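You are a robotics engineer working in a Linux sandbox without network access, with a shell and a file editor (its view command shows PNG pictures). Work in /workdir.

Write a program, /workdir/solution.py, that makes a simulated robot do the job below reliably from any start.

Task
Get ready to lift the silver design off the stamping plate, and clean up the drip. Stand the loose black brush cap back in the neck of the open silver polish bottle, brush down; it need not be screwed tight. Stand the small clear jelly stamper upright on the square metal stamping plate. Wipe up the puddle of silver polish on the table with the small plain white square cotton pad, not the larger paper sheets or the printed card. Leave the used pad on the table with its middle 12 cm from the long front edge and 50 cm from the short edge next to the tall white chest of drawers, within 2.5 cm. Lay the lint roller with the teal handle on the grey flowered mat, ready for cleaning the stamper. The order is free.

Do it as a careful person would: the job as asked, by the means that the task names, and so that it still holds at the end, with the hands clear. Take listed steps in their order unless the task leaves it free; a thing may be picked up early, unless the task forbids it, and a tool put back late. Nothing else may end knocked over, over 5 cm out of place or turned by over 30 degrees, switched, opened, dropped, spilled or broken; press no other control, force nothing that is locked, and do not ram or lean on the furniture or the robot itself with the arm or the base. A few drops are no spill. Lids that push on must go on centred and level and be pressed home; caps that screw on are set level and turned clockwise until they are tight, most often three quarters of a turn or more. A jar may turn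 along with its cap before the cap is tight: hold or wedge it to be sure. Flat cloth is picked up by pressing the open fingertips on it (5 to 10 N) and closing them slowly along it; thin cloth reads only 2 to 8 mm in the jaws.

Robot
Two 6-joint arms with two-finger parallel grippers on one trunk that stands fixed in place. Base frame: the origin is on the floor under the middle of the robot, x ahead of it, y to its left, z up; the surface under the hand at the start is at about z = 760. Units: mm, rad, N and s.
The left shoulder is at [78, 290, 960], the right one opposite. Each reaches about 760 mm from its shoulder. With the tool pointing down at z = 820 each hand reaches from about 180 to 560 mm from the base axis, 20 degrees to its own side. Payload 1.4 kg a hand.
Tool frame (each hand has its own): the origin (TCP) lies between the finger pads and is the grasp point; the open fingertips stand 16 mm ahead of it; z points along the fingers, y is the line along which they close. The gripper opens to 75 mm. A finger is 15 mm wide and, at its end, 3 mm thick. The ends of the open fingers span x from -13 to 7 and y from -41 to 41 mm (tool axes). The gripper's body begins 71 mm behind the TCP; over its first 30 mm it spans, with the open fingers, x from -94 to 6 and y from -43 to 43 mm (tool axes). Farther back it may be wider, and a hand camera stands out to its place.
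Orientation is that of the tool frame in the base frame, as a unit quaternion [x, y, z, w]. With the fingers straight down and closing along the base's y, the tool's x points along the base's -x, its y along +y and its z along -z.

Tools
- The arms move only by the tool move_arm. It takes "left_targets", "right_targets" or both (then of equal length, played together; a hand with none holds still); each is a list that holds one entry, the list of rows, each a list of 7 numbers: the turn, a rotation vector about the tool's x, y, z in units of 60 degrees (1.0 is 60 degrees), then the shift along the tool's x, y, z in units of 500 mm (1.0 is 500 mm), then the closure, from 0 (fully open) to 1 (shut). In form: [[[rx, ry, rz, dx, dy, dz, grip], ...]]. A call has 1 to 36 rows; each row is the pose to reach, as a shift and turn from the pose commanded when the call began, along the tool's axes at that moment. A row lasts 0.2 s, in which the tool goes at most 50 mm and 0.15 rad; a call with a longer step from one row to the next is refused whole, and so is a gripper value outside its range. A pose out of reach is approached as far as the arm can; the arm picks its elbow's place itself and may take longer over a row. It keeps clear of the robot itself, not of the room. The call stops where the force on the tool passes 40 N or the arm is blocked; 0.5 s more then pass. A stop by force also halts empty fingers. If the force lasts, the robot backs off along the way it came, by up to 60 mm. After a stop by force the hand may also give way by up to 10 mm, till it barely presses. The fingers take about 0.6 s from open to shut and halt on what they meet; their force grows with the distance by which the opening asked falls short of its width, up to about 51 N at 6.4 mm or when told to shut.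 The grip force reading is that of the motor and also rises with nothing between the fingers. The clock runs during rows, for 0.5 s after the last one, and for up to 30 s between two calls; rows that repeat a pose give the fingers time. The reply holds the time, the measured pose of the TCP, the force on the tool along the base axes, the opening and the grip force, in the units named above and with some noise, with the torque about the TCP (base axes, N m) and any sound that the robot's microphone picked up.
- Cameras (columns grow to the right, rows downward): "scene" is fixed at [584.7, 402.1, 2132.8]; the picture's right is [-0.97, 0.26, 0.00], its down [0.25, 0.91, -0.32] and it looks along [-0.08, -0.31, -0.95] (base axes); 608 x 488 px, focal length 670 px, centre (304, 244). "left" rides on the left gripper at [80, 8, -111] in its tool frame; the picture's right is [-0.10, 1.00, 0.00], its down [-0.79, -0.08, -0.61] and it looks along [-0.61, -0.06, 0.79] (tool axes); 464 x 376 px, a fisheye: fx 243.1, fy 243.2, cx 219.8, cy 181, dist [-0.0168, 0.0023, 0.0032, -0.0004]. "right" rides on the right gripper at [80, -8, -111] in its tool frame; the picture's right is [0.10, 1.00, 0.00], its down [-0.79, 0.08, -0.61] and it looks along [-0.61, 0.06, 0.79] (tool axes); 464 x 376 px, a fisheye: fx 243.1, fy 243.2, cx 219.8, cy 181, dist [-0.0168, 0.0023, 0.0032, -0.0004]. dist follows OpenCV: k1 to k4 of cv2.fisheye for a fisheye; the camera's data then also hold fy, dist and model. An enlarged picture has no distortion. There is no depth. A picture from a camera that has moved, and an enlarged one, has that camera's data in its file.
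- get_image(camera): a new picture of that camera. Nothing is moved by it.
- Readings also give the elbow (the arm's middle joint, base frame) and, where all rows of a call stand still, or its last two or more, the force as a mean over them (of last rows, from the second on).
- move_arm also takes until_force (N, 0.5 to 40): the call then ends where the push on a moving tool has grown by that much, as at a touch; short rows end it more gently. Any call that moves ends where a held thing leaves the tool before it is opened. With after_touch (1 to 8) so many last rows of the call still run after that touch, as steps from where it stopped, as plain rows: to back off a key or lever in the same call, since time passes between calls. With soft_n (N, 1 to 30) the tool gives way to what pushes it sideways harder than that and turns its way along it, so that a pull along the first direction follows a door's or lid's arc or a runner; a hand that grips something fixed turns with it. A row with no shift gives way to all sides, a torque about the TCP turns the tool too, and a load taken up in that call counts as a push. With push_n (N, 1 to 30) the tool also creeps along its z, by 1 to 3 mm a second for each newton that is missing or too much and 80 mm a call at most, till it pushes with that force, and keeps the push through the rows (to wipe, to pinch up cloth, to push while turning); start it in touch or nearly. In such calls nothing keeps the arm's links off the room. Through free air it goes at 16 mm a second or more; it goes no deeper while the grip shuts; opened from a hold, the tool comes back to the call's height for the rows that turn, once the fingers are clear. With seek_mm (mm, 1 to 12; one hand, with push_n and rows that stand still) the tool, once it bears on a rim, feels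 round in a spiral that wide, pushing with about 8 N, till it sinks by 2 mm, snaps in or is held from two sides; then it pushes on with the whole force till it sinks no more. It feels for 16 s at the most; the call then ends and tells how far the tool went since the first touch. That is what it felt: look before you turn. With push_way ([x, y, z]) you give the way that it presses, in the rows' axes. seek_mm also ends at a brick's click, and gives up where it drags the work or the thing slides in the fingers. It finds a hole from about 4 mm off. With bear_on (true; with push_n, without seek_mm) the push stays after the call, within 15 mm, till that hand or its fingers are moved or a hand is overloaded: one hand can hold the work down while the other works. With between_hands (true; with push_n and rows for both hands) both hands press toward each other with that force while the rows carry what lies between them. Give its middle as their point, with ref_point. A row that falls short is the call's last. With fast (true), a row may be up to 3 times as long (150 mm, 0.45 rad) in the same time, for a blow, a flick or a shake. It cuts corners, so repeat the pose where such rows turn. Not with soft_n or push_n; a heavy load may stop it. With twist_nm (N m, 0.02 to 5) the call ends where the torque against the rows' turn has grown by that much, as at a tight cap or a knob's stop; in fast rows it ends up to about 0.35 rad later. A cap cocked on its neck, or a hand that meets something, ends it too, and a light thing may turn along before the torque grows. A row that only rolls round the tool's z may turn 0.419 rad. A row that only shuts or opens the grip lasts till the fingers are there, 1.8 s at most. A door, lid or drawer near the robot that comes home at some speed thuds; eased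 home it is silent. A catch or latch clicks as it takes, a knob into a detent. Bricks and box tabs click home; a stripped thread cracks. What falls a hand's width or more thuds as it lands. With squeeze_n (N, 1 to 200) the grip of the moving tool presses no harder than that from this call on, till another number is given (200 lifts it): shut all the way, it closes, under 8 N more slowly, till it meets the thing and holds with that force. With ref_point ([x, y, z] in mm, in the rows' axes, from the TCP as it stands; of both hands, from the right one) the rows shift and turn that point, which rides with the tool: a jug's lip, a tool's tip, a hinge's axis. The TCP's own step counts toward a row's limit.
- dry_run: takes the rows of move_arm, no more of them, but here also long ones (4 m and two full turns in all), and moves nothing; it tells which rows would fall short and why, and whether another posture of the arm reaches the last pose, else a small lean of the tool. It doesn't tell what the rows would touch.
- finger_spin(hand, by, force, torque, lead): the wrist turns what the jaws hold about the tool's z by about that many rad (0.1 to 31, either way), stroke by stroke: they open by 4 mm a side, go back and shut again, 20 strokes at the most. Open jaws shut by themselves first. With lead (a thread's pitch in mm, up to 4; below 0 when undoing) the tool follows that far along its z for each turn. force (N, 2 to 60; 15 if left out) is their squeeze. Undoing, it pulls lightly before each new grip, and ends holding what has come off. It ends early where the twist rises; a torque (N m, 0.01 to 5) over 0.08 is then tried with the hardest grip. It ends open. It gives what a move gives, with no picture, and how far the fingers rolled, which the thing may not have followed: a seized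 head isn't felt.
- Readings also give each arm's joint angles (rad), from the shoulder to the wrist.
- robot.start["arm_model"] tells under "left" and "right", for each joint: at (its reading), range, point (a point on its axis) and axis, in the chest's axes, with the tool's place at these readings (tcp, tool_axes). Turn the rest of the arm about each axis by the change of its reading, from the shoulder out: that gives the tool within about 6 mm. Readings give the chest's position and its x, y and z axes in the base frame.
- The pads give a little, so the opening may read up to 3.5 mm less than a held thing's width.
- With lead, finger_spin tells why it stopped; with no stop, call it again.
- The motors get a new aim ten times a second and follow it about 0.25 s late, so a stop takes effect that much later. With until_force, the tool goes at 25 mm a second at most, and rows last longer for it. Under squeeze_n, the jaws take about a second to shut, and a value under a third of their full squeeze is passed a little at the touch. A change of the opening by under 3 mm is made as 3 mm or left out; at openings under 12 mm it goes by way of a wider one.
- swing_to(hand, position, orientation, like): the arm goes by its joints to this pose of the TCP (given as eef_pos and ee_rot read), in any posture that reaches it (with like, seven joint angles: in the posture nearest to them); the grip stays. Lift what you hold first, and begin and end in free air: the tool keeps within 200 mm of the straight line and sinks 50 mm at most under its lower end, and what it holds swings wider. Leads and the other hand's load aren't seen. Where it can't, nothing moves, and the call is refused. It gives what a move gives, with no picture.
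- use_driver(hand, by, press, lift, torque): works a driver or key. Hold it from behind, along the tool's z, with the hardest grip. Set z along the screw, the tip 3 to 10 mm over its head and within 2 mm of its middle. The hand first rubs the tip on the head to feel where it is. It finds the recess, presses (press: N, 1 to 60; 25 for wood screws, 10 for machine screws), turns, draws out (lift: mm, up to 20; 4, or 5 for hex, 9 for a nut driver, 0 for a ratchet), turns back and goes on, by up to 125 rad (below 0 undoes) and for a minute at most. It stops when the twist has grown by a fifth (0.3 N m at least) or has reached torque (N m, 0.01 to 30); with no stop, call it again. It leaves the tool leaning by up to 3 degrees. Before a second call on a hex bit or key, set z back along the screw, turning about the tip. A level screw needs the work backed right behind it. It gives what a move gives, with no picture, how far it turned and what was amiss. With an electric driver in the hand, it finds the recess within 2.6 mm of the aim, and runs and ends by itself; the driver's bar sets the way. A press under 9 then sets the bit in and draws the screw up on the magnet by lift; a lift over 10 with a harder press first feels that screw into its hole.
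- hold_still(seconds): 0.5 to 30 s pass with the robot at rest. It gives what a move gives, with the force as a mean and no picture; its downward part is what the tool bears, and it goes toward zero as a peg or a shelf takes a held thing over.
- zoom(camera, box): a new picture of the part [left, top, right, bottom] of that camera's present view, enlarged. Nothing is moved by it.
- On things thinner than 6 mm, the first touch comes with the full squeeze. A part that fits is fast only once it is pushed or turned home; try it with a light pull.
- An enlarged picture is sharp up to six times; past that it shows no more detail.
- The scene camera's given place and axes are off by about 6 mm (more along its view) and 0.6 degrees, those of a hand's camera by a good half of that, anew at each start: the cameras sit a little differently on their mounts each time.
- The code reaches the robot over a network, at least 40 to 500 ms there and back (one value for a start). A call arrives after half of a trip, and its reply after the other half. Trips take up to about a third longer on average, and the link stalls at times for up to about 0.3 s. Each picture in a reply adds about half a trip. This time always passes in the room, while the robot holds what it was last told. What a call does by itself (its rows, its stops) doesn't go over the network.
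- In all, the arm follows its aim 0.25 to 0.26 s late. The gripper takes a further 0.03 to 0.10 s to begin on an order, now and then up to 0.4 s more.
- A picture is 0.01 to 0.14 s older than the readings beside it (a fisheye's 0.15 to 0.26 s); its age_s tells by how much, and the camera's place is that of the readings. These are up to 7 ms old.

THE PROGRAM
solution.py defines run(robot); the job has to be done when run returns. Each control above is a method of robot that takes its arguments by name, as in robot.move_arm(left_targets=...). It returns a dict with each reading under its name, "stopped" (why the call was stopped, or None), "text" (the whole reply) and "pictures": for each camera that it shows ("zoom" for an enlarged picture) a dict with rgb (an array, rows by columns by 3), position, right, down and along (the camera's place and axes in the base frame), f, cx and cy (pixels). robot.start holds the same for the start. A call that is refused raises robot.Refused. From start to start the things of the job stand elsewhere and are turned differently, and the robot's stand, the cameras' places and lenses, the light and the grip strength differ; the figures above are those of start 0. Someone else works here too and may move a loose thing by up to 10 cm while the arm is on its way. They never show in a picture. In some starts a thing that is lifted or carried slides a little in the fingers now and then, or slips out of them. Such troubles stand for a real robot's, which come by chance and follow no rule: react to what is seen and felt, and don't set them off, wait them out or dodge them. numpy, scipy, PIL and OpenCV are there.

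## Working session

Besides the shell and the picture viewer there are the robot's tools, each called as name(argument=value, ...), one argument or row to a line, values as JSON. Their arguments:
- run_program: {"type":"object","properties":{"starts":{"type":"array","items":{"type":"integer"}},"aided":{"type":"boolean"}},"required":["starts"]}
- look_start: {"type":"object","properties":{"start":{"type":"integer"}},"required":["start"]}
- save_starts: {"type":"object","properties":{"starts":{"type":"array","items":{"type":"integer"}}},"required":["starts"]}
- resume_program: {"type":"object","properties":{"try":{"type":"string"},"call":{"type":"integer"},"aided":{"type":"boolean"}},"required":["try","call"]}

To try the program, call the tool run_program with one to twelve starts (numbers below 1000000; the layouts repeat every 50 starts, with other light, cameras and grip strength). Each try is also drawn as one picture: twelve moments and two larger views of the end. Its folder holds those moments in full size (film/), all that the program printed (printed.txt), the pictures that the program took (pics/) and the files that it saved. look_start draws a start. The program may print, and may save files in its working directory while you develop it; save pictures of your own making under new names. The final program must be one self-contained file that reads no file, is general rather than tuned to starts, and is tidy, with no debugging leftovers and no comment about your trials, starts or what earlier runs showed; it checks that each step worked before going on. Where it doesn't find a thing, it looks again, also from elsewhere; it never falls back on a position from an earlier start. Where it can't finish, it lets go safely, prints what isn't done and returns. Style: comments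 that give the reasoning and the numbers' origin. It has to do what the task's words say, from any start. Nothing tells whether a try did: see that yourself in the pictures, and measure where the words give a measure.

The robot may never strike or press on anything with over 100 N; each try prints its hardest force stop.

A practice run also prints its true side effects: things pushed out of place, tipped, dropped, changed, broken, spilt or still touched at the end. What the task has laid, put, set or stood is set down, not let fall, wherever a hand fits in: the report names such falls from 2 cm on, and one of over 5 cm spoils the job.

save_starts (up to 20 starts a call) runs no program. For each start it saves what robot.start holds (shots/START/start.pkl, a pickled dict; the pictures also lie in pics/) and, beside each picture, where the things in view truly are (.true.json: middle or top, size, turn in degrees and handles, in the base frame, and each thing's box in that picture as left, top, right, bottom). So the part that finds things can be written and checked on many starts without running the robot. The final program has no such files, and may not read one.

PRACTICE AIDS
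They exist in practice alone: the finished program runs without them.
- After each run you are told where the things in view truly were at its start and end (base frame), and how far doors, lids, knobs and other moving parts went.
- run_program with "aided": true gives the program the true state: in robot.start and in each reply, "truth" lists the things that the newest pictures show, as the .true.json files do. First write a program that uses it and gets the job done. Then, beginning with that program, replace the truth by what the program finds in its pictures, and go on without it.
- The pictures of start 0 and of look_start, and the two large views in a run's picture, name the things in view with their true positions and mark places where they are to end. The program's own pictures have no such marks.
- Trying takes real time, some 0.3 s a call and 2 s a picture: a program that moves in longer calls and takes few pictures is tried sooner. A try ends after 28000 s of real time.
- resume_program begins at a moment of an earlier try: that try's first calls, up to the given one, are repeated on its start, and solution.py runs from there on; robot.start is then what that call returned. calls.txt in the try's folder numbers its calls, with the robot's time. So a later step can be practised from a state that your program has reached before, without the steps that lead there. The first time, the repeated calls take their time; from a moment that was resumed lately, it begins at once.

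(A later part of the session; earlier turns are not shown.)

View /workdir/v/a.png

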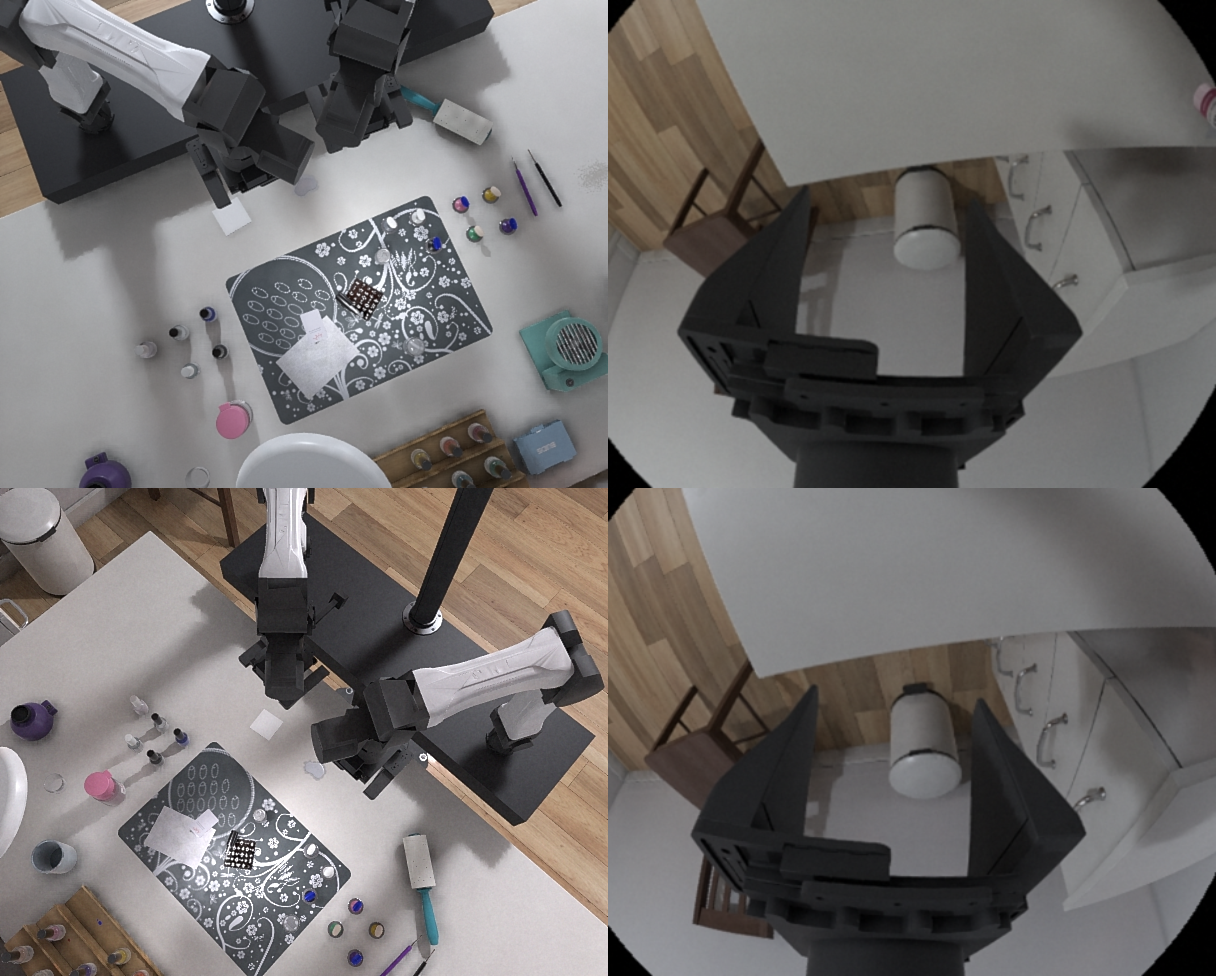

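```bash
cd /workdir; cat > t41.py <<'E'
from data import *
for s in (1,3,5,8):
    V=dev.views(f'040_start{s}',M);e=tag(V,'mat')[0].extra;c,yaw=e['centre'],e['yaw'];R=turn(2,yaw);corner=at_height(c+R@[-418,-750,0],760)
    for v in tag(V,'edge'):
        f=table_edge([v],corner+R@[80,70,0],-R[:,0],50);g=table_edge([v],corner+R@[70,80,0],-R[:,1],45)
        print(s,v.C.round(),f and ((f[0]-corner)@R[:,0],np.degrees(np.arcsin(f[1]@R[:,1]))),g and ((g[0]-corner)@R[:,1],-np.degrees(np.arcsin(g[1]@R[:,0]))))
for s in range(30):
    st=pickle.load(open(f'shots/{s}/start.pkl','rb'));v=View(st['pictures']['scene'])
    T={o['name']:o for o in json.load(open(f'shots/{s}/pics/000_scene.true.json'))['things']};m=np.array(T['flowered work mat']['centre'])
    print(s,(v.inset(m+np.array([[-400,-760,0],[-330,-760,0],[-250,-760,0]]))>3).astype(int),end=' ')
E
python t41.py
```

```text
1 [ 357. -549. 1028.] (np.float64(-9.514220383561582), np.float64(0.6568552826204984)) (np.float64(-9.005518371381674), np.float64(-0.8245687785712109))
3 [ 355. -556. 1027.] (np.float64(-4.758449447185132), np.float64(0.3111970211223816)) (np.float64(-6.257481557518861), np.float64(-0.3339877113267151))
5 [ 359. -550. 1030.] (np.float64(-4.404845307880952), np.float64(0.14338778796832247)) (np.float64(-1.2057966384004961), np.float64(-0.3704823984888167))
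8 [ 364. -558. 1027.] (np.float64(-5.492572527312909), np.float64(0.8429124409947888)) None
8 [ 321. -522. 1056.] (np.float64(-6.904916923342572), np.float64(1.4027285029161534)) (np.float64(-13.567181973937323), np.float64(-1.3264789394324588))
0 [0 0 0] 1 [1 1 1] 2 [0 0 0] 3 [0 1 1] 4 [0 0 0] 5 [0 0 0] 6 [1 1 1] 7 [0 0 0] 8 [0 0 0] 9 [0 0 0] 10 [0 0 0] 11 [1 1 0] 12 [1 1 1] 13 [0 0 0] 14 [0 0 0] 15 [1 1 1] 16 [0 0 0] 17 [0 0 0] 18 [1 1 1] 19 [0 0 0] 20 [0 0 0] 21 [0 0 0] 22 [0 0 0] 23 [0 0 0] 24 [1 1 1] 25 [0 0 0] 26 [1 1 1] 27 [1 1 1] 28 [0 0 1] 29 [0 0 1] 
```

```bash
cd /workdir; cat > t42.py <<'E'
from data import *
r=type('R',(),{})();r.start=pickle.load(open('shots/2/start.pkl','rb'));a=Arm(r,'right')
V=dev.views('040_start8',M);im=tag(V,'edge')[-1].rgb
mask=np.zeros(im.shape[:2],np.uint8);k=464/608
cv2.fillPoly(mask,[np.int32((np.array([(806,175),(670,330),(700,488),(1050,488),(1090,330),(975,190),(960,370),(800,340)])-[608,0])*k)],1)
yy,xx=np.mgrid[:376,:464];mask[np.hypot(xx-220,yy-181)>250]=1;mask=cv2.dilate(mask,disc(6))
def vis(v,P):
    uv=v.pixels(P);ok=v.inset(P)>4;u=np.clip(uv,0,v.size-1).astype(int);return ok&(mask[u[...,1],u[...,0]]==0),uv
res=[]
for x in (-330,-280,-230,-180):
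 for y in (-330,-380,-430,-480):
  for z in (1000,1050,1100,1150):
   for az in np.arange(-1.6,1.61,.4):
    for lean in (0,.15,.3,.45):
     for roll in (-.8,-.4,0,.4,.8):
      worst=1e9
      for m in ([548,0,761],[648,100,761],[548,100,761],[648,0,761]):
        m=np.array(m,float);p=at_height(m+[x,y,0],z);R=leaning(az,lean)@turn(2,roll);q,sp=a.inverse(p,R)
        if sp<8 or (q<LOW+.06).any() or (q>HIGH-.06).any(): worst=-1;break
        v=a.lens.placed(*a._camera(p,R))
        if not vis(v,m+np.array([[-425,-770,0],[-330,-770,0],[-425,-700,0],[-330,-690,0]]))[0].all(): worst=-1;break
        P=grid(m,MAT_HALF,15);ok,uv=vis(v,P)
        area=np.abs(np.cross(np.gradient(uv,axis=0),np.gradient(uv,axis=1)));worst=min(worst,area[ok].sum())
      if worst>0: res.append((round(worst),x,y,z,round(az,1),lean,roll))
for q in sorted(res)[::-1][:14]: print(q)
E
python t42.py 2>&1 | grep -v -i "deprec\|area=" | tail -15
```

```text
(12947, -230, -330, 1000, np.float64(-0.4), 0.15, 0.4)
(12831, -280, -330, 1000, np.float64(-1.2), 0.15, -0.8)
(12312, -230, -330, 1000, np.float64(-0.8), 0.15, 0)
(12302, -280, -330, 1000, np.float64(-0.0), 0, 0.8)
(12302, -280, -330, 1000, np.float64(-0.4), 0, 0.4)
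(12302, -280, -330, 1000, np.float64(-0.8), 0, 0)
(12302, -280, -330, 1000, np.float64(-1.2), 0, -0.4)
(12302, -280, -330, 1000, np.float64(-1.6), 0, -0.8)
(12288, -280, -330, 1000, np.float64(-0.8), 0.3, -0.4)
(12127, -280, -330, 1000, np.float64(-0.0), 0.15, 0.8)
(12025, -230, -380, 1000, np.float64(-1.2), 0.15, -0.8)
(11981, -280, -380, 1000, np.float64(0.4), 0, 0.8)
(11981, -280, -380, 1000, np.float64(-0.0), 0, 0.4)
(11981, -280, -380, 1000, np.float64(-0.4), 0, 0)
```

```bash
cd /workdir; cat > exp10.py <<'E'
from exp5 import *
def run(robot):
    robot=ST['r']=dev.Rec(robot);j=Job.__new__(Job);j.robot=robot;j.arms=[Arm(robot,s) for s in ('right','left')];a=j.arms[0]
    a.swing([a.aside(300,470,.6)]);a.find_fingers()
    for b in j.arms: b.park()
    m=j.mat=Mat(SceneCamera(robot));j.calibrate(a)
    for v in m.views: dev.keep('mat',v,centre=m.centre,yaw=m.yaw)
    dev.keep('scene',m.scene.picture())
    R0=turn(2,m.yaw);corner=at_height(m.centre+R0@[-418,-750,0],760);a.swing([a.aside(300,400,.5)],opening=75)
    for x,y,z,az,lean,roll in ((-230,-330,1000,-.8,.15,0),(-280,-380,1000,-.4,0,0),(-280,-430,1060,-.3,.25,0),(-280,-380,1100,-.4,.3,0),(-230,-430,1000,-.4,.15,0)):
        a.swing([a.solve(at_height(m.centre+[x,y,0],z),leaning(az,lean)@turn(2,roll))[0]]);robot.hold_still(seconds=.5)
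        p=a.picture();v=m.locate(p,12) or m.locate(p,36);dev.keep('pose',p)
        o=[]
        for w in (p,v):
            g=w and table_edge([w],corner+R0@[50,120,0],-R0[:,1],21);o.append(g and round((g[0]-corner)@R0[:,1],1))
        print(o,v and v.C-p.C)
E
printf "import sys; sys.path.insert(0,'/workdir')\nfrom exp10 import run\n" > solution.py
```

```text
(no output)
```

run_program(
  starts=[8,1,3,13],
  aided=true,
)

```text
start 8: the program ran to its end; ended at 69 s after 44 calls; force stops 0; side effects: none; picture: runs/041_start8/film.png
truly, at the start (base frame, mm): polish brush cap middle [541.0, -15.0, 770.0], turned 32.0 degrees; silver stamping polish middle [482.0, 77.0, 785.0], turned -80.0 degrees; jelly stamper middle [651.0, 59.0, 784.0], turned 85.0 degrees; penguin stamping plate middle [539.0, 12.0, 762.0], turned 126.0 degrees; cotton pad middle [300.0, -150.0, 761.0], its own corners [[269.0, -127.0, 761.0], [277.0, -181.0, 761.0], [331.0, -173.0, 761.0], [323.0, -119.0, 761.0]], 100% lying open; table front strip top [255.0, 0.0, 760.0], turned -90.0 degrees; lint roller middle [268.0, 289.0, 783.0], turned 38.0 degrees; flowered work mat middle [548.0, 0.0, 761.0], turned -90.0 degrees; practice nail on the grey stand middle [433.0, 115.0, 778.0], turned -78.0 degrees; practice nail on the white stand middle [440.0, 170.0, 778.0], turned -95.0 degrees; polish brush cap middle [455.0, -255.0, 798.0], turned -115.0 degrees; sticky roll middle [308.0, 321.0, 783.0], turned to -0.0 degrees (shut 0.0, open 360.0); blue stamping polish middle [455.0, -255.0, 783.0], turned -115.0 degrees; practice nail on the pink stand middle [450.0, 255.0, 777.0], turned -86.0 degrees; practice nail on the black stand middle [500.0, 175.0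, 778.0], turned -104.0 degrees; polish brush cap middle [465.0, -315.0, 798.0], turned -101.0 degrees
truly, at the end (base frame, mm): polish brush cap middle [541.0, -15.0, 770.0], turned 32.0 degrees; silver stamping polish middle [482.0, 77.0, 785.0], turned -80.0 degrees; jelly stamper middle [651.0, 59.0, 784.0], turned 85.0 degrees; penguin stamping plate middle [539.0, 12.0, 762.0], turned 126.0 degrees; cotton pad middle [300.0, -150.0, 761.0], its own corners [[269.0, -127.0, 761.0], [277.0, -181.0, 761.0], [331.0, -173.0, 761.0], [323.0, -119.0, 761.0]], 100% lying open; table front strip top [255.0, 0.0, 760.0], turned -90.0 degrees; lint roller middle [268.0, 289.0, 783.0], turned 38.0 degrees; flowered work mat middle [548.0, 0.0, 761.0], turned -90.0 degrees; polish brush cap middle [470.0, -380.0, 798.0], turned -59.0 degrees; polish brush cap middle [465.0, -315.0, 798.0], turned -101.0 degrees; gel polish bottle middle [470.0, -380.0, 783.0], turned -59.0 degrees; polish brush cap middle [455.0, -255.0, 798.0], turned -115.0 degrees; white stamping polish middle [465.0, -315.0, 783.0], turned -101.0 degrees; polish brush cap middle [535.0, -320.0, 798.0], turned -73.0 degrees; blue stamping polish middle [455.0, -255.0, 783.0], turned -115.0 degrees; polish brush cap middle [525.0, -260.0, 798.0], turned -87.0 degrees
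truly, parts that move: sticky roll turns from 0 (shut) to 360 (open) degrees: -0 at the start, -0 to -0 on the way, -0 at the end; jelly stamper head slides from 0 (shut) to 4 (open) mm: -0 at the start, -0 to -0 on the way, -0 at the end
[None, None] [0.5 2.5 3.6]
[None, None] [0.7 1.  2.4]
[None, None] [-1.5  1.   1.4]
[None, None] [-2.9  1.8  1.7]
[np.float64(-6.5), np.float64(-1.4)] [-0.4  1.   2.4]

start 1: the program ran to its end; ended at 72 s after 44 calls; force stops 0; side effects: none; picture: runs/041_start1/film.png
truly, at the start (base frame, mm): polish brush cap middle [591.0, 35.0, 770.0], turned 32.0 degrees; silver stamping polish middle [506.0, 38.0, 785.0], turned 76.0 degrees; jelly stamper middle [612.0, 233.0, 784.0], turned 47.0 degrees; penguin stamping plate middle [589.0, 62.0, 762.0], turned 126.0 degrees; cotton pad middle [350.0, -100.0, 761.0], its own corners [[319.0, -77.0, 761.0], [327.0, -131.0, 761.0], [381.0, -123.0, 761.0], [373.0, -69.0, 761.0]], 100% lying open; table front strip top [305.0, 50.0, 760.0], turned -90.0 degrees; lint roller middle [381.0, 378.0, 783.0], turned -129.0 degrees; flowered work mat middle [598.0, 50.0, 761.0], turned -90.0 degrees; practice nail on the grey stand middle [483.0, 165.0, 778.0], turned -78.0 degrees; sticky roll middle [349.0, 338.0, 783.0], turned to -0.0 degrees (shut 0.0, open 360.0); practice nail on the white stand middle [490.0, 220.0, 778.0], turned -95.0 degrees; polish brush cap middle [505.0, -205.0, 798.0], turned -115.0 degrees; blue stamping polish middle [505.0, -205.0, 783.0], turned -115.0 degrees; practice nail on the pink stand middle [500.0, 305.0, 777.0], turned -86.0 degrees; practice nail on the black stand middle [550.0, 225.0, 778.0], turned -104.0 degrees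; polish brush cap middle [515.0, -265.0, 798.0], turned -101.0 degrees
truly, at the end (base frame, mm): polish brush cap middle [591.0, 35.0, 770.0], turned 32.0 degrees; silver stamping polish middle [506.0, 38.0, 785.0], turned 76.0 degrees; jelly stamper middle [612.0, 233.0, 784.0], turned 47.0 degrees; penguin stamping plate middle [589.0, 62.0, 762.0], turned 126.0 degrees; cotton pad middle [350.0, -100.0, 761.0], its own corners [[319.0, -77.0, 761.0], [327.0, -131.0, 761.0], [381.0, -123.0, 761.0], [373.0, -69.0, 761.0]], 100% lying open; table front strip top [305.0, 50.0, 760.0], turned -90.0 degrees; lint roller middle [381.0, 378.0, 783.0], turned -129.0 degrees; flowered work mat middle [598.0, 50.0, 761.0], turned -90.0 degrees; polish brush cap middle [520.0, -330.0, 798.0], turned -59.0 degrees; polish brush cap middle [515.0, -265.0, 798.0], turned -101.0 degrees; gel polish bottle middle [520.0, -330.0, 783.0], turned -59.0 degrees; polish brush cap middle [505.0, -205.0, 798.0], turned -115.0 degrees; white stamping polish middle [515.0, -265.0, 783.0], turned -101.0 degrees; polish brush cap middle [585.0, -270.0, 798.0], turned -73.0 degrees; blue stamping polish middle [505.0, -205.0, 783.0], turned -115.0 degrees; polish brush cap middle [575.0, -210.0, 798.0], turned -87.0 degrees
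truly, parts that move: sticky roll turns from 0 (shut) to 360 (open) degrees: -0 at the start, -0 to -0 on the way, -0 at the end; jelly stamper head slides from 0 (shut) to 4 (open) mm: -0 at the start, -0 to -0 on the way, -0 at the end
[None, None] [0.6 4.4 0.7]
[None, None] [ 0.9  3.7 -0.4]
[None, None] [-0.7  2.8 -2. ]
[None, None] [-2.   3.1 -2. ]
[np.float64(-8.9), np.float64(-1.0)] [0.8 4.4 0. ]

start 3: the program ran to its end; ended at 62 s after 38 calls; force stops 0; side effects: none; picture: runs/041_start3/film.png
truly, at the start (base frame, mm): polish brush cap middle [641.0, 85.0, 770.0], turned 32.0 degrees; silver stamping polish middle [569.0, 130.0, 785.0], turned 146.0 degrees; jelly stamper middle [620.0, 202.0, 784.0], turned 95.0 degrees; penguin stamping plate middle [639.0, 112.0, 762.0], turned 126.0 degrees; cotton pad middle [400.0, -50.0, 761.0], its own corners [[369.0, -27.0, 761.0], [377.0, -81.0, 761.0], [431.0, -73.0, 761.0], [423.0, -19.0, 761.0]], 100% lying open; table front strip top [355.0, 100.0, 760.0], turned -90.0 degrees; lint roller middle [293.0, 361.0, 783.0], turned -61.0 degrees; flowered work mat middle [648.0, 100.0, 761.0], turned -90.0 degrees; sticky roll middle [317.0, 316.0, 783.0], turned to -0.0 degrees (shut 0.0, open 360.0); practice nail on the grey stand middle [533.0, 215.0, 778.0], turned -78.0 degrees; practice nail on the white stand middle [540.0, 270.0, 778.0], turned -95.0 degrees; practice nail on the pink stand middle [550.0, 355.0, 777.0], turned -86.0 degrees; polish brush cap middle [555.0, -155.0, 798.0], turned -115.0 degrees; jelly stamper head middle [620.0, 202.0, 813.0], slid to -0.0 (shut 0.0, open 4.0); practice nail on the yellow stand middle [555.0, 415.0, 777.0], turned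 -68.0 degrees; practice nail on the black stand middle [600.0, 275.0, 778.0], turned -104.0 degrees
truly, at the end (base frame, mm): polish brush cap middle [641.0, 85.0, 770.0], turned 32.0 degrees; silver stamping polish middle [569.0, 130.0, 785.0], turned 146.0 degrees; jelly stamper middle [620.0, 202.0, 784.0], turned 95.0 degrees; penguin stamping plate middle [639.0, 112.0, 762.0], turned 126.0 degrees; cotton pad middle [400.0, -50.0, 761.0], its own corners [[369.0, -27.0, 761.0], [377.0, -81.0, 761.0], [431.0, -73.0, 761.0], [423.0, -19.0, 761.0]], 100% lying open; table front strip top [355.0, 100.0, 760.0], turned -90.0 degrees; lint roller middle [293.0, 361.0, 783.0], turned -61.0 degrees; flowered work mat middle [648.0, 100.0, 761.0], turned -90.0 degrees; polish brush cap middle [570.0, -280.0, 798.0], turned -59.0 degrees; polish brush cap middle [565.0, -215.0, 798.0], turned -101.0 degrees; gel polish bottle middle [570.0, -280.0, 783.0], turned -59.0 degrees; polish brush cap middle [555.0, -155.0, 798.0], turned -115.0 degrees; white stamping polish middle [565.0, -215.0, 783.0], turned -101.0 degrees; polish brush cap middle [635.0, -220.0, 798.0], turned -73.0 degrees; blue stamping polish middle [555.0, -155.0, 783.0], turned -115.0 degrees; sticky roll middle [317.0, 316.0, 783.0], turned to -0.0 degrees (shut 0.0, open 360.0)
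truly, parts that move: sticky roll turns from 0 (shut) to 360 (open) degrees: -0 at the start, -0 to -0 on the way, -0 at the end; jelly stamper head slides from 0 (shut) to 4 (open) mm: -0 at the start, -0 to -0 on the way, -0 at the end
[None, None] [-1.3  5.3  3.7]
[None, None] [-0.8  4.2  2.6]
[None, None] [-2.8  4.2  1.5]
[None, None] [-3.   5.3  1.8]
[np.float64(-5.6), np.float64(-0.2)] [-1.7  3.9  2.4]

start 13: the program ran to its end; ended at 72 s after 41 calls; force stops 0; side effects: none; picture: runs/041_start13/film.png
truly, at the start (base frame, mm): polish brush cap middle [591.0, 35.0, 770.0], turned 32.0 degrees; silver stamping polish middle [498.0, -122.0, 785.0], turned -55.0 degrees; jelly stamper middle [663.0, 157.0, 784.0], turned -100.0 degrees; penguin stamping plate middle [589.0, 62.0, 762.0], turned 126.0 degrees; cotton pad middle [350.0, -100.0, 761.0], its own corners [[319.0, -77.0, 761.0], [327.0, -131.0, 761.0], [381.0, -123.0, 761.0], [373.0, -69.0, 761.0]], 100% lying open; table front strip top [305.0, 50.0, 760.0], turned -90.0 degrees; lint roller middle [345.0, 330.0, 783.0], turned -165.0 degrees; flowered work mat middle [598.0, 50.0, 761.0], turned -90.0 degrees; sticky roll middle [295.0, 316.0, 783.0], turned to -0.0 degrees (shut 0.0, open 360.0); polish brush cap middle [505.0, -205.0, 798.0], turned -115.0 degrees; blue stamping polish middle [505.0, -205.0, 783.0], turned -115.0 degrees; polish brush cap middle [515.0, -265.0, 798.0], turned -101.0 degrees; practice nail on the grey stand middle [483.0, 165.0, 778.0], turned -78.0 degrees; practice nail on the white stand middle [490.0, 220.0, 778.0], turned -95.0 degrees; white stamping polish middle [515.0, -265.0, 783.0], turned -101.0 degrees; polish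 brush cap middle [575.0, -210.0, 798.0], turned -87.0 degrees
truly, at the end (base frame, mm): polish brush cap middle [591.0, 35.0, 770.0], turned 32.0 degrees; silver stamping polish middle [498.0, -122.0, 785.0], turned -55.0 degrees; jelly stamper middle [663.0, 157.0, 784.0], turned -100.0 degrees; penguin stamping plate middle [589.0, 62.0, 762.0], turned 126.0 degrees; cotton pad middle [350.0, -100.0, 761.0], its own corners [[319.0, -77.0, 761.0], [327.0, -131.0, 761.0], [381.0, -123.0, 761.0], [373.0, -69.0, 761.0]], 100% lying open; table front strip top [305.0, 50.0, 760.0], turned -90.0 degrees; lint roller middle [345.0, 330.0, 783.0], turned -165.0 degrees; flowered work mat middle [598.0, 50.0, 761.0], turned -90.0 degrees; polish brush cap middle [520.0, -330.0, 798.0], turned -59.0 degrees; polish brush cap middle [515.0, -265.0, 798.0], turned -101.0 degrees; gel polish bottle middle [520.0, -330.0, 783.0], turned -59.0 degrees; polish brush cap middle [505.0, -205.0, 798.0], turned -115.0 degrees; white stamping polish middle [515.0, -265.0, 783.0], turned -101.0 degrees; polish brush cap middle [585.0, -270.0, 798.0], turned -73.0 degrees; blue stamping polish middle [505.0, -205.0, 783.0], turned -115.0 degrees; polish brush cap middle [575.0, -210.0, 798.0], turned -87.0 degrees
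truly, parts that move: sticky roll turns from 0 (shut) to 360 (open) degrees: -0 at the start, -0 to -0 on the way, -0 at the end; jelly stamper head slides from 0 (shut) to 4 (open) mm: -0 at the start, -0 to -0 on the way, -0 at the end
[None, None] [1.8 3.2 3.6]
[None, None] [1.9 2.1 2.7]
[None, None] [0.3 2.6 1.7]
[None, None] [-0.9  2.8  2.8]
[np.float64(-0.9), np.float64(-0.8)] [0.8 2.6 2.7]
```

```bash
cd /workdir; cat > t43.py <<'E'
from data import *
ims=[]
for s in (8,13):
    V=dev.views(f'041_start{s}',M)
    ims+=[bright(v.rgb,.8) for v in np.array(tag(V,'pose'))[[1,3,4]]]
save('v/a.png',tile(ims,3))
E
python t43.py
```

```text
(no output)
```

View /workdir/v/a.png

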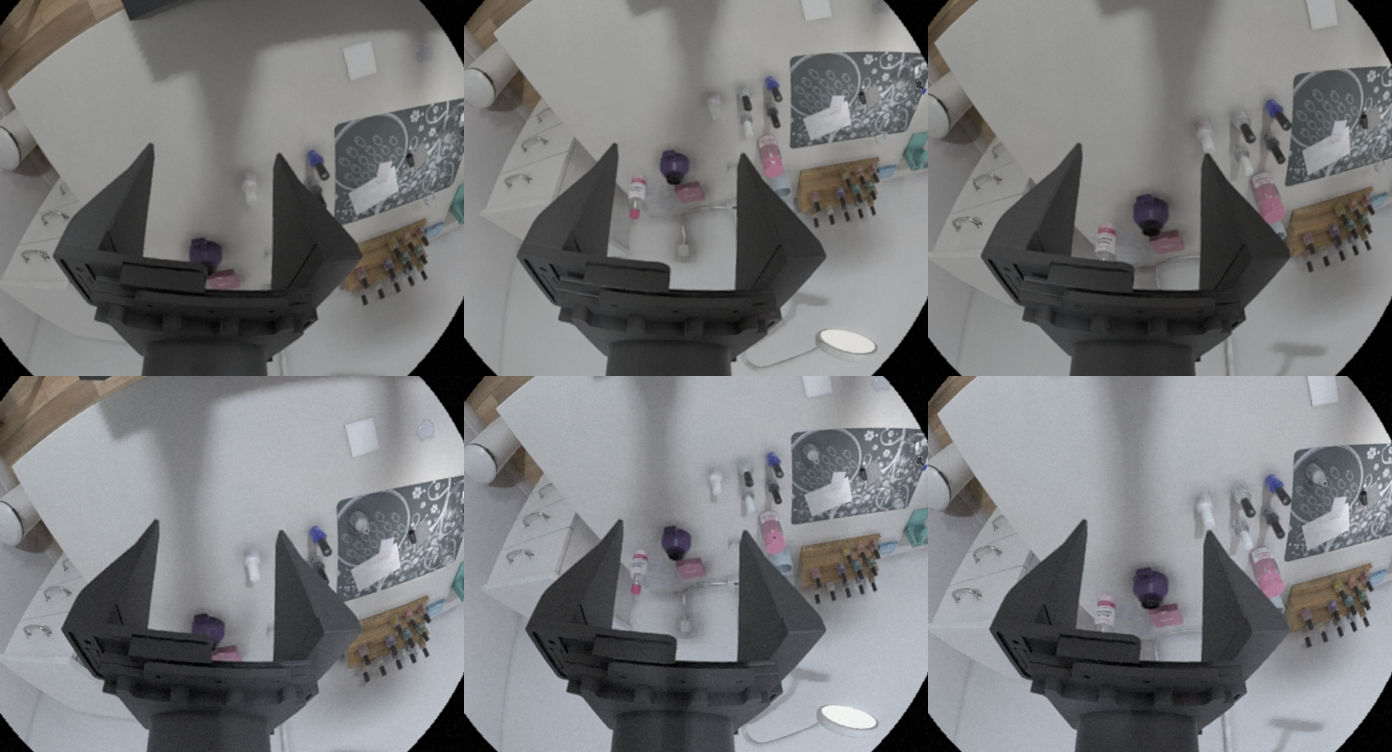

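```bash
cd /workdir; sed -i 's/np.arange(-half, half + 1, 3.0), np.arange(320.0)/np.arange(-half, half + 1, 2.0), np.arange(320.0)/' src/f_survey.py; cat > t44.py <<'E'
from data import *
for s in (8,1,3,13):
    V=dev.views(f'041_start{s}',M);e=tag(V,'mat')[0].extra;m=Mat.__new__(Mat);m.centre,m.yaw,m._rays=e['centre'],e['yaw'],{}
    m.views=tag(V,'mat');m.points=grid(m.centre,MAT_HALF+25,.4,m.yaw);m.rgb=mosaic(m.views,m.points);m.grey=grey(m.rgb);m._soft=cv2.GaussianBlur(m.grey,(0,0),1.2)*(ndimage.minimum_filter(m.grey,9)>0)
    R=turn(2,m.yaw);corner=at_height(m.centre+R@[-418,-750,0],760)
    for p in tag(V,'pose'):
        v=m.locate(p,12);o=[]
        for d,h in ((18,12),(22,14),(30,21)):
            g=table_edge([v],corner+R@[d,220,0],-R[:,1],h);o.append(g and float(round((g[0]-corner)@R[:,1],1)))
        f=table_edge([v],corner+R@[200,90,0],-R[:,0],60)
        print(s,o,f and (round((f[0]-corner)@R[:,0],1),round(np.degrees(f[1]@R[:,1]),1)))
E
python t44.py
```

```text
8 [None, None, None] (np.float64(-2.5), np.float64(1.2))
8 [None, None, None] (np.float64(-0.7), np.float64(-0.0))
8 [-0.3, None, None] (np.float64(-0.3), np.float64(1.3))
8 [None, None, None] (np.float64(-0.9), np.float64(0.4))
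8 [-1.3, -1.3, -1.4] (np.float64(-0.9), np.float64(0.8))
1 [None, None, None] (np.float64(-2.6), np.float64(0.3))
1 [None, None, None] (np.float64(-1.3), np.float64(0.1))
1 [None, None, None] (np.float64(-0.0), np.float64(0.6))
1 [None, None, None] (np.float64(-0.5), np.float64(0.1))
1 [-0.9, -0.9, -1.0] (np.float64(-0.6), np.float64(0.6))
3 [None, None, None] (np.float64(-1.2), np.float64(-0.0))
3 [-0.1, -0.1, -0.1] (np.float64(-0.5), np.float64(0.1))
3 [1.4, 1.4, 1.4] (np.float64(0.9), np.float64(3.2))
3 [0.8, None, None] (np.float64(0.1), np.float64(0.9))
3 [-0.2, -0.2, -0.2] (np.float64(0.6), np.float64(0.5))
13 [None, None, None] (np.float64(-2.6), np.float64(1.2))
13 [-0.8, -0.9, -0.9] (np.float64(-0.7), np.float64(0.1))
13 [0.5, 0.5, 0.6] (np.float64(-0.6), np.float64(2.0))
13 [None, None, None] (np.float64(-1.3), np.float64(0.2))
13 [-0.7, -0.7, -0.8] (np.float64(-0.8), np.float64(0.7))
```

```bash
cd /workdir; cat > t45.py <<'E'
from data import *
import os
ims=[]
for run in sorted(os.listdir('runs')):
    if run<'030' or not os.path.exists(f'runs/{run}/views.pkl'): continue
    for v in dev.views(run,M):
        if v.tag=='fit' and v.extra['name']==STAMPER.name and v.extra['reach']>10:
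            e=v.extra;uv=v.pixels(lifted(e['x0'],790));h=int(42*v.f[0]/np.linalg.norm(v.C-lifted(e['x0'],790)))
            im=cv2.getRectSubPix(v.rgb,(int(1.3*h),2*h),tuple(map(float,uv)));im=cv2.resize(im,(260,400),interpolation=cv2.INTER_AREA)
            lo,hi=np.percentile(im,[3,97]);ims.append(label(np.uint8(np.clip((im-lo)/(hi-lo)*255,0,255)),f"{run} {e['score']:.2f}"))
print(len(ims));save('v/a.png',tile(ims[-10:],5))
E
python t45.py
```

```text
6
```

View /workdir/v/a.png

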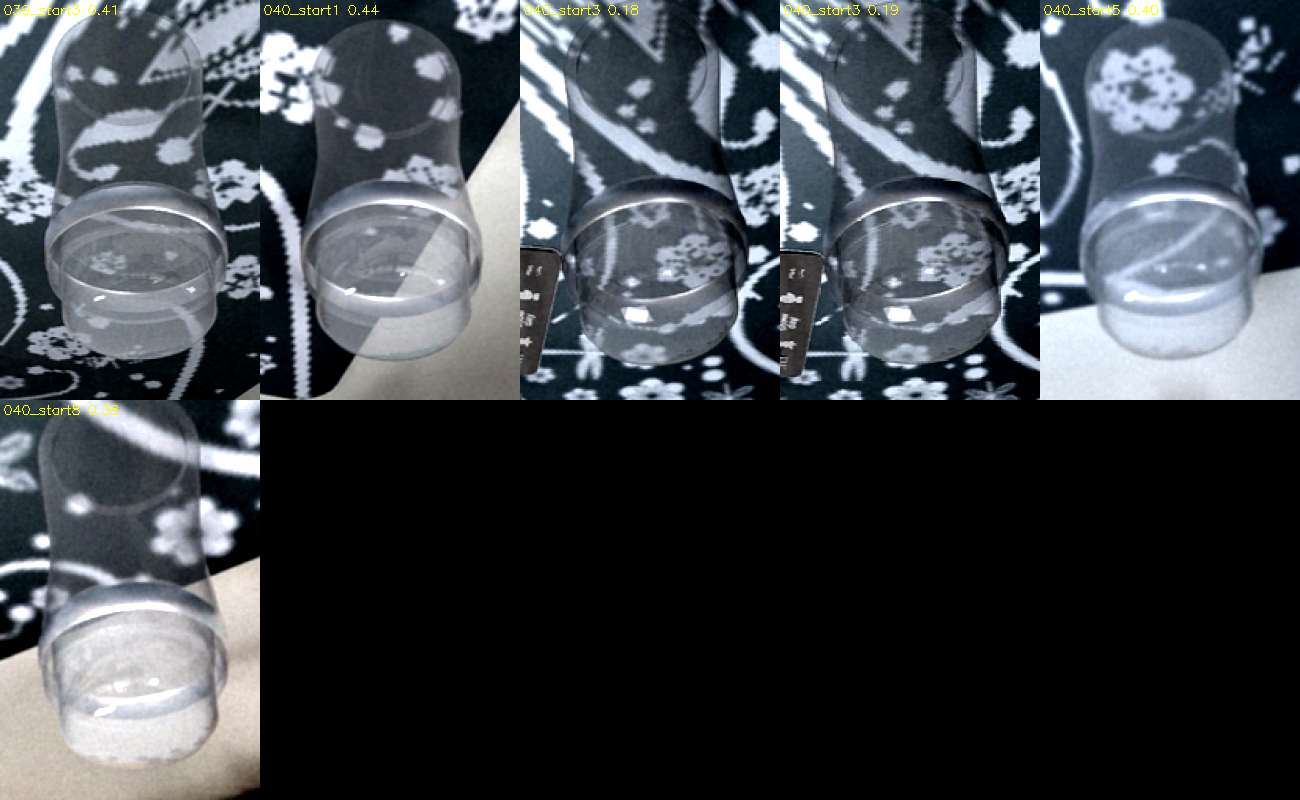

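```bash
cd /workdir; cat > t46.py <<'E'
from data import *
import os
class S2(Upright):
    def lines(s,x,eye):
        L=super().lines(x,eye)
        for (r0,z0),(r1,z1) in s.sides:
            a=flanks(lifted(x,z0),lifted(x,z1),r0,eye,12);b=flanks(lifted(x,z0),lifted(x,z1),r1,eye,12);w=np.linspace(0,1,12)[:,None]
            L+=[p*(1-w)+q*w for p,q in zip(a,b)]
        return L
rng=np.random.default_rng(0)
for run in sorted(os.listdir('runs')):
    if run<'030' or not os.path.exists(f'runs/{run}/views.pkl'): continue
    for v in dev.views(run,M):
        if v.tag=='fit' and v.extra['name']==STAMPER.name:
            x0=v.extra['x0'];x,s=STAMPER.fit(v,x0,3);E=Edges(v,1.3)
            rings=[round(float(E.score([l])),2) for l in STAMPER.lines(x,v.C)]
            prof=[]
            for z in (766,772,778,784,790,795,810):
                rs=np.arange(11,18,.2);sc=[E.score(flanks(lifted(x,z-2.5),lifted(x,z+2.5),r,v.C,6)) for r in rs];prof.append(f'{rs[np.argmax(sc)]:.1f}({max(sc):.2f})')
            print(run,v.extra['reach'],f"was {v.extra['score']:.2f} now {s:.2f}",x-x0,rings,' '.join(prof))
E
python t46.py
```

```text
039_start3 12 was 0.41 now 0.41 [-0.6  0.6] [0.26, 0.59, 0.57, 0.21] 14.4(0.37) 14.2(0.63) 13.8(0.95) 14.2(0.61) 15.2(0.39) 15.6(0.20) 12.6(0.30)
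039_start3 3 was 0.43 now 0.43 [0.1 0. ] [0.4, 0.58, 0.56, 0.19] 14.6(0.40) 14.2(0.83) 13.8(0.98) 13.8(0.34) 15.0(0.39) 15.8(0.62) 14.2(0.42)
040_start1 12 was 0.44 now 0.44 [0.6 0.5] [0.44, 0.44, 0.68, 0.2] 14.8(0.69) 14.2(0.64) 13.8(1.07) 14.2(0.72) 15.4(0.76) 15.8(0.57) 16.2(0.57)
040_start1 3 was 0.48 now 0.48 [0.2 0. ] [0.46, 0.38, 0.75, 0.32] 14.8(0.80) 14.2(1.05) 13.8(1.15) 14.2(0.65) 15.2(0.69) 15.8(0.53) 16.8(0.39)
040_start3 12 was 0.18 now 0.32 [-0.1  0.2] [0.12, 0.51, 0.35, 0.3] 14.8(1.03) 14.2(0.47) 13.8(0.54) 12.0(0.31) 15.0(0.48) 15.8(0.47) 14.0(0.48)
040_start3 12 was 0.19 now 0.30 [-0.1  0.2] [0.12, 0.46, 0.32, 0.29] 14.8(1.03) 14.2(0.43) 13.6(0.50) 12.2(0.31) 15.0(0.47) 15.8(0.49) 14.0(0.57)
040_start5 12 was 0.40 now 0.40 [ 0.2 -0.6] [0.46, 0.29, 0.61, 0.25] 14.4(0.46) 14.2(0.63) 13.8(0.80) 14.2(0.53) 15.4(0.78) 15.8(0.42) 12.6(0.41)
040_start5 3 was 0.47 now 0.47 [0.  0.2] [0.49, 0.39, 0.73, 0.27] 14.6(0.51) 14.2(0.86) 13.8(0.67) 14.0(0.51) 15.0(0.47) 15.8(0.45) 14.0(0.71)
040_start8 12 was 0.38 now 0.38 [-0.7  0.2] [0.41, 0.33, 0.53, 0.25] 14.6(0.34) 14.2(0.71) 13.8(0.50) 13.8(0.11) 15.0(0.32) 15.8(0.55) 14.0(0.86)
040_start8 3 was 0.37 now 0.37 [ 0.1 -0.1] [0.44, 0.55, 0.35, 0.14] 14.6(0.49) 14.2(0.60) 14.0(0.26) 14.2(0.31) 15.0(0.51) 15.8(0.65) 13.8(0.31)
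```

```bash
cd /workdir; cat > t47.py <<'E'
from data import *
ims=[]
for s,k in ((1,-1),(3,-1),(5,-2),(5,-1),(8,0),(8,-1)):
    V=dev.views(f'040_start{s}',M);c=tag(V,'mat')[0].extra['centre'];w=tag(V,'wideplan')[k]
    im=w.sample(grid(at_height(c+[-270,-110,0],760),(100,220),.7));ims.append(label(np.uint8(np.clip((im-np.median(im))*2.5+150,0,255)),f'{s} {k}'))
save('v/a.png',tile(ims,2))
E
python t47.py
```

```text
(no output)
```

View /workdir/v/a.png

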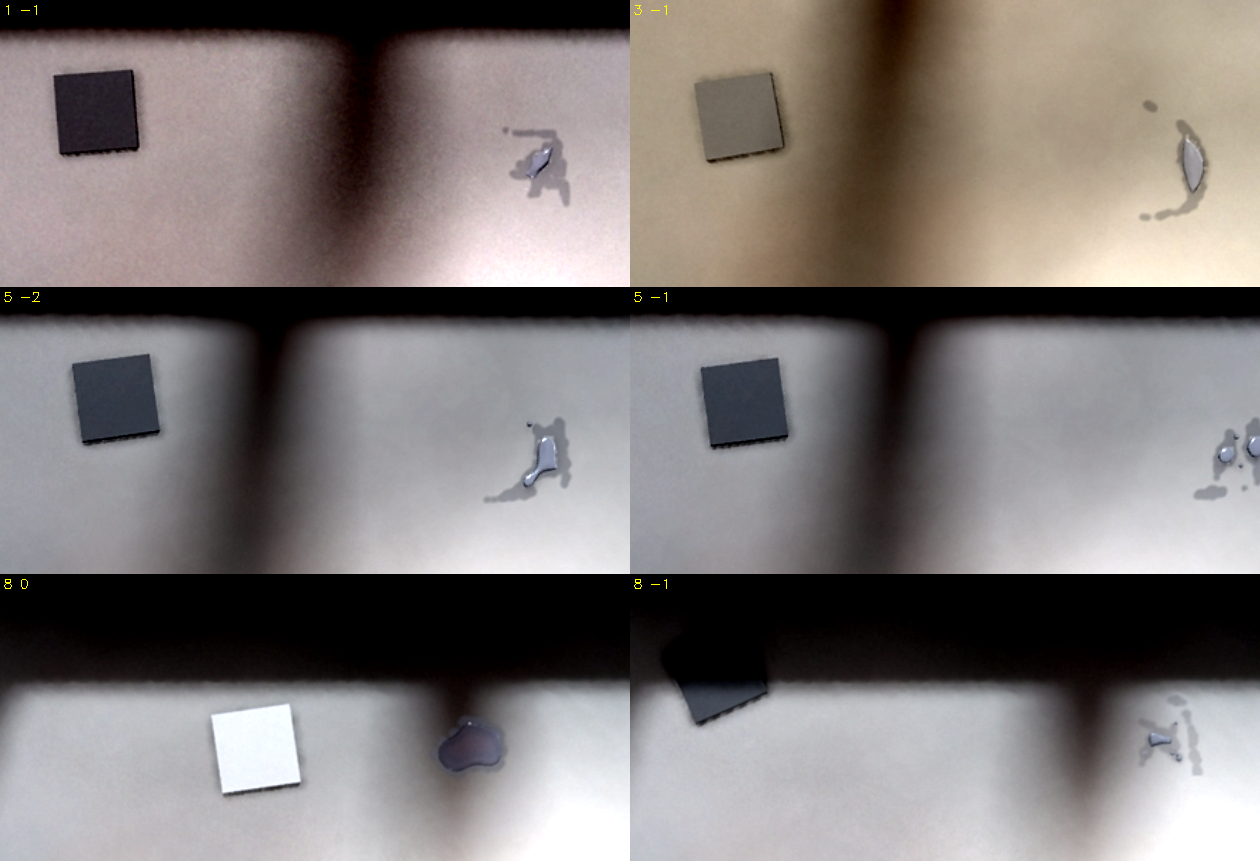

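```bash
cd /workdir; cat t36.py; cat exp9.py; ls exp*.py; ls runs | awk -F_ '{print $1}' | uniq -c | tail -16 | tr '\n' ' '
```

```text
from data import *
out=[]
for run in sorted(os.path.basename(r) for r in glob.glob('runs/03[0-39]_start*')):
    try: V=dev.views(run,M)
    except Exception: continue
    m=[v for v in V if v.tag[0]=='m' and v.tag[1:].isdigit()]
    if len(m)<2: continue
    line=run
    for v in m:
        ed=Edges(v,1.2);pl=Plan.__new__(Plan);pl.__dict__.update(ed.__dict__);pl.step=.5;pl.z=760.
        H,W=v.rgb.shape[:2];pl.points=v.hit(np.stack(np.meshgrid(np.arange(W),np.arange(H)),-1).astype(float),760.);pl.relief=np.zeros((H,W),np.float32)
        x,sc=PAD.find(pl,2)[0];d=block(x,0,0,(0,0))[0];inn=block(x,0,0,(22,22))[0](pl.points)<=0;dd=block(x,0,0,(27.5,27.5))[0](pl.points);ring=(dd>4)&(dd<10)
        sh=np.log(v.rgb+1.);r=np.median(sh[inn],0)-np.median(sh[ring],0)
        tint=pl.blurred(sh[...,2]-sh[...,0],.6);tint-=cv2.resize(ndimage.median_filter(tint[::8,::8],17),(W,H));g=pl.blurred(sh.mean(2),.5);g-=cv2.resize(ndimage.median_filter(g[::4,::4],(35,9)),(W,H))
        ok=(dd>3)&(np.arange(H)[:,None]>60)&(np.arange(H)[:,None]<H-30)
        bead=broad((tint>.055)&(tint<.2)&ok,2).sum()/4;film=broad((tint>.02)&(tint<.2)&ok,2).sum()/4
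        line+=f' | {np.exp(r.mean()):.3f} b{bead:.0f} f{film-bead:.0f}'+('' if sc>.6 else '?')
    print(line)
from exp5 import *
def run(robot):
    s=int(os.getcwd().split('start')[-1])
    if s not in VARIANT:
        Job.TRIES=2;return devrun.run(robot)
    try: run_(robot,VARIANT[s])
    except Exception as e:
        import traceback;log(traceback.format_exc());print(repr(e)[:150])
def run_(robot,v):
    j,a=begin(robot);c=j.mat.centre;S=j.survey;print(v)
    P=S.puddles()[0].mean(0)[:2];goal=P+[-49,-250]
    def measure(t):
        mid=at_height(P+[-20,-80],760);pl=Plan(j.mat.scene.cover(corners(mid,(100,230)),.4),mid,(100,230),.5);dev.keep('m'+t,pl.view)
        f=PAD.find(pl,3);log('MEASURE',t,f[0][0][:2]-P,f[0][1]);S.places[PAD]=f[0][0]
    def slide(stops,special=None):
        e=PadSlide([a],S,stops);e.stops=[]
        run0=e.run
        def run1():
            run0()
            for k,(*stop,w) in enumerate(stops):
                if special and k in special: special[k](e,np.array(stop))
                else: e.slide(stop,w)
        e.run=run1;j.perform(e)
    def path(pts,push=1,up=0):
        def f(e,stop):
            p=a.pose()[0]
            if up: a.play([(a.aim[0]+up*UP,a.aim[1])]*2)
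            a.glide([p+at_height(q-e.x[:2],0) for q in pts],5,**({'push_n':push} if push else {}));a.locate();e.x=sight(a,PAD,e.x+at_height(a.pose()[0]-p,0),10);log('path end',e.x[:2]-P)
        return f
    measure('0');A=(*(P-[0,70]),7);G=(*goal,5)
    if v=='plain': slide([A,(*(P+[0,40]),15),G])
    if v=='raised': slide([A,(*(P+[0,40]),15),G],{1:path([P+[0,44]],0,1.5)})
    if v=='long': slide([A,(*(P+[0,105]),15),G])
    if v=='back':
        d=unit(P-goal);slide([(*(P+[-65,-60]),15),(*(P+[-62,70]),15),(*(P+70*d),7),G])
    if v=='circle':
        t=np.linspace(0,4*np.pi,25);slide([A,(*(P+[0,40]),15),G],{1:path([P+[0,10]]+list(P+[-22,20]+22*np.c_[np.cos(t),np.sin(t)]*[1.3,1.3]-[6.6,0]))})
    if v=='twice': slide([A,(*(P+[0,40]),15),(*(P+[-12,-30]),12),(*(P+[-12,65]),12),G])
    measure('1')
VARIANT={9:'plain',19:'raised',6:'long',13:'back',4:'circle',0:'twice'}
exp1.py
exp10.py
exp2.py
exp3.py
exp4.py
exp5.py
exp6.py
exp7.py
exp8.py
exp9.py
     12 026       2 027       6 028       6 029       4 030       3 031       3 032       8 033       2 034       1 035       1 036       3 037       1 038      10 039       4 040       4 041 
```

```bash
cd /workdir; python t36.py; cat > t48.py <<'E'
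from data import *
import os
for run in sys.argv[1:]:
    V=dev.views(run,M);c=tag(V,'mat')[0].extra['centre'];line=run;last=None
    for w in tag(V,'wideplan'):
        pl=Plan([w],at_height(c+[-270,-70,0],760),(110,260),1.);x,sc=PAD.find(pl,2)[0]
        if last is not None and np.linalg.norm(x[:2]-last)<1: continue
        last=x[:2];inn=block(x,0,0,(22,22))[0](pl.points)<=0;dd=block(x,0,0,(27.5,27.5))[0](pl.points);ring=(dd>4)&(dd<10);H,W=dd.shape
        sh=np.log(pl.view.rgb+1.);r=np.median(sh[inn],0)-np.median(sh[ring],0)
        tint=pl.blurred(sh[...,2]-sh[...,0],.8);tint-=cv2.resize(ndimage.median_filter(tint[::4,::4],17),(W,H))
        ok=(dd>3)&(np.arange(H)[:,None]>60)&(np.arange(H)[:,None]<H-30)
        bead=broad((tint>.055)&(tint<.2)&ok,1).sum();film=broad((tint>.02)&(tint<.2)&ok,1).sum()
        line+=f' | {np.exp(r.mean()):.3f} b{bead:.0f} f{film-bead:.0f}'+('' if sc>.6 else '?')
    print(line)
E
python t48.py 040_start{1,3,5,8}; for r in 028_start* ; do :; done; grep -h "^dab\|^held" -r runs/03*/printed.txt | head -3; grep -n "VARIANT" exp[5678].py | cut -c1-220
```

```text
030_start1 | 1.288 b1068 f346 | 0.947 b430 f250 | 0.910 b298 f242
030_start6 | 1.298 b1044 f306 | 0.899 b242 f244
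030_start9 | 1.317 b1073 f305 | 0.799 b62 f119?
031_start1 | 1.288 b1066 f347 | 0.957 b407 f321 | 1.274 b274 f342? | 0.929 b308 f487 | 0.958 b195 f476 | 0.934 b238 f311 | 0.927 b177 f192
031_start6 | 1.301 b1044 f310 | 0.742 b306 f499 | 0.758 b136 f924 | 0.767 b124 f644 | 0.805 b136 f750 | 0.804 b102 f533 | 0.796 b17 f756
031_start9 | 1.317 b1072 f298 | 0.894 b341 f502 | 0.854 b223 f811? | 0.880 b202 f757 | 0.874 b128 f282 | 0.877 b125 f628 | 0.887 b100 f192
032_start1 | 1.288 b1064 f350 | 0.748 b108 f410 | 0.774 b168 f338 | 0.852 b0 f0 | 0.802 b0 f0 | 0.840 b0 f0
032_start6 | 1.298 b1048 f307 | 0.912 b484 f524 | 1.281 b313 f345?
032_start9 | 1.314 b1076 f306 | 0.888 b349 f516 | 0.835 b146 f675? | 0.984 b70 f522? | 0.982 b101 f269 | 0.933 b128 f166
033_start0 | 1.271 b1062 f234 | 0.955 b370 f279
033_start1 | 1.288 b1066 f348 | 0.862 b361 f407?
033_start13 | 1.289 b1036 f324 | 0.735 b119 f297
033_start19 | 1.157 b657 f1116 | 0.656 b9 f822
033_start2 | 1.163 b1082 f414 | 1.882 b391 f1541?
033_start4 | 1.155 b1086 f409 | 0.832 b397 f502
033_start6 | 1.298 b1044 f309 | 0.733 b82 f370
033_start9 | 1.317 b1073 f304 | 0.717 b206 f602
039_start0 | 1.164 b1064 f235 | 0.724 b142 f180
039_start13 | 1.170 b1032 f325 | 0.726 b102 f1041
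039_start19 | 1.168 b667 f1040 | 0.704 b114 f577
039_start9 | 1.180 b1070 f341 | 0.714 b81 f138
040_start1 | 1.174 b1027 f352 | 0.722 b128 f169
040_start3 | 1.132 b1030 f329 | 0.922 b570 f2464? | 0.896 b329 f189
040_start5 | 1.070 b1000 f438 | 0.756 b253 f245 | 0.755 b133 f186
040_start8 | 1.178 b61 f1177 | 0.733 b69 f328?
exp5.py:34:    measure('0');v=VARIANT[s];print(v)
exp5.py:51:VARIANT={1:'dab',4:'held',6:'fast',9:'light',13:'hard',19:'slide+dab'}
exp6.py:30:    b=measure('0');push,step,up=VARIANT[s];print(push,step,up)
exp6.py:44:VARIANT={9:(1,5,None),1:(1,3,None),4:(1,7,None),6:(4,5,None),13:(9,5,None),19:(1,5,1.5),0:(1,1.5,3),2:(7,2,'pinch')}
```

```bash
cd /workdir; cat runs/032_start1/printed.txt | head; ls runs/032_start1; sed -n 34,52p exp5.py; cat > t49.py <<'E'
from data import *
ims=[]
for run in sys.argv[1:]:
    for v in dev.views(run,M):
        if v.tag[0]=='m' and v.tag[1:].isdigit():
            im=cv2.resize(v.rgb,(420,224)).astype(float);ims.append(label(np.uint8(np.clip((im-np.median(im))*2.2+150,0,255)),run+v.tag))
save('v/a.png',tile(ims,3))
E
python t49.py 032_start1 032_start9
```

```text
1 5
calls.pkl
calls.txt
film
film.png
log.txt
pics
printed.txt
solution.py
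views.pkl
    measure('0');v=VARIANT[s];print(v)
    if v=='dab':
        e=pinch();lay(e,P);a.play([a.aim]*3,16,push_n=2);a.play([a.aim]*3,28,push_n=2);a.play([a.aim]*3,38,push_n=2);e.release();measure('1');j.robot.hold_still(seconds=30);measure('2')
        e=new();wait(14,4);go(e,goal,3);e.release();measure('3')
    if v=='held':
        e=pinch();lay(e,P);e.PUSH=4;wait(7,4)
        for d in ((0,30),(0,-40),(20,-30),(20,40),(-20,40),(-20,-40),(0,0)): go(e,P+d,5)
        snap('wiped');e.release();lay(e,goal);a.play([a.aim]*3,30,push_n=2);e.release();measure('1')
    if v=='fast':
        e=new();go(e,P-[0,65],5);go(e,P+[0,6],20);e.release();measure('1');j.robot.hold_still(seconds=30);measure('2');e=new();go(e,goal,3);e.release();measure('3')
    if v=='light':
        e=new(24,1);go(e,P-[0,62],5);go(e,P+[0,30],.25);snap('end');go(e,goal,5);e.release();measure('1')
    if v=='hard':
        e=new(24,12);go(e,P-[0,62],5);go(e,P+[0,30],1);snap('end');go(e,goal,5);e.release();measure('1')
    if v=='slide+dab':
        e=new();go(e,P-[0,62],5);go(e,P+[0,10],.5);go(e,goal,5);e.release();measure('1');b=bead()
        e=pinch();lay(e,b);wait(14,2);a.play([a.aim]*3,28,push_n=2);a.play([a.aim]*3,38,push_n=2);e.release();measure('2');e=new();go(e,goal,3);e.release();measure('3')
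VARIANT={1:'dab',4:'held',6:'fast',9:'light',13:'hard',19:'slide+dab'}
```

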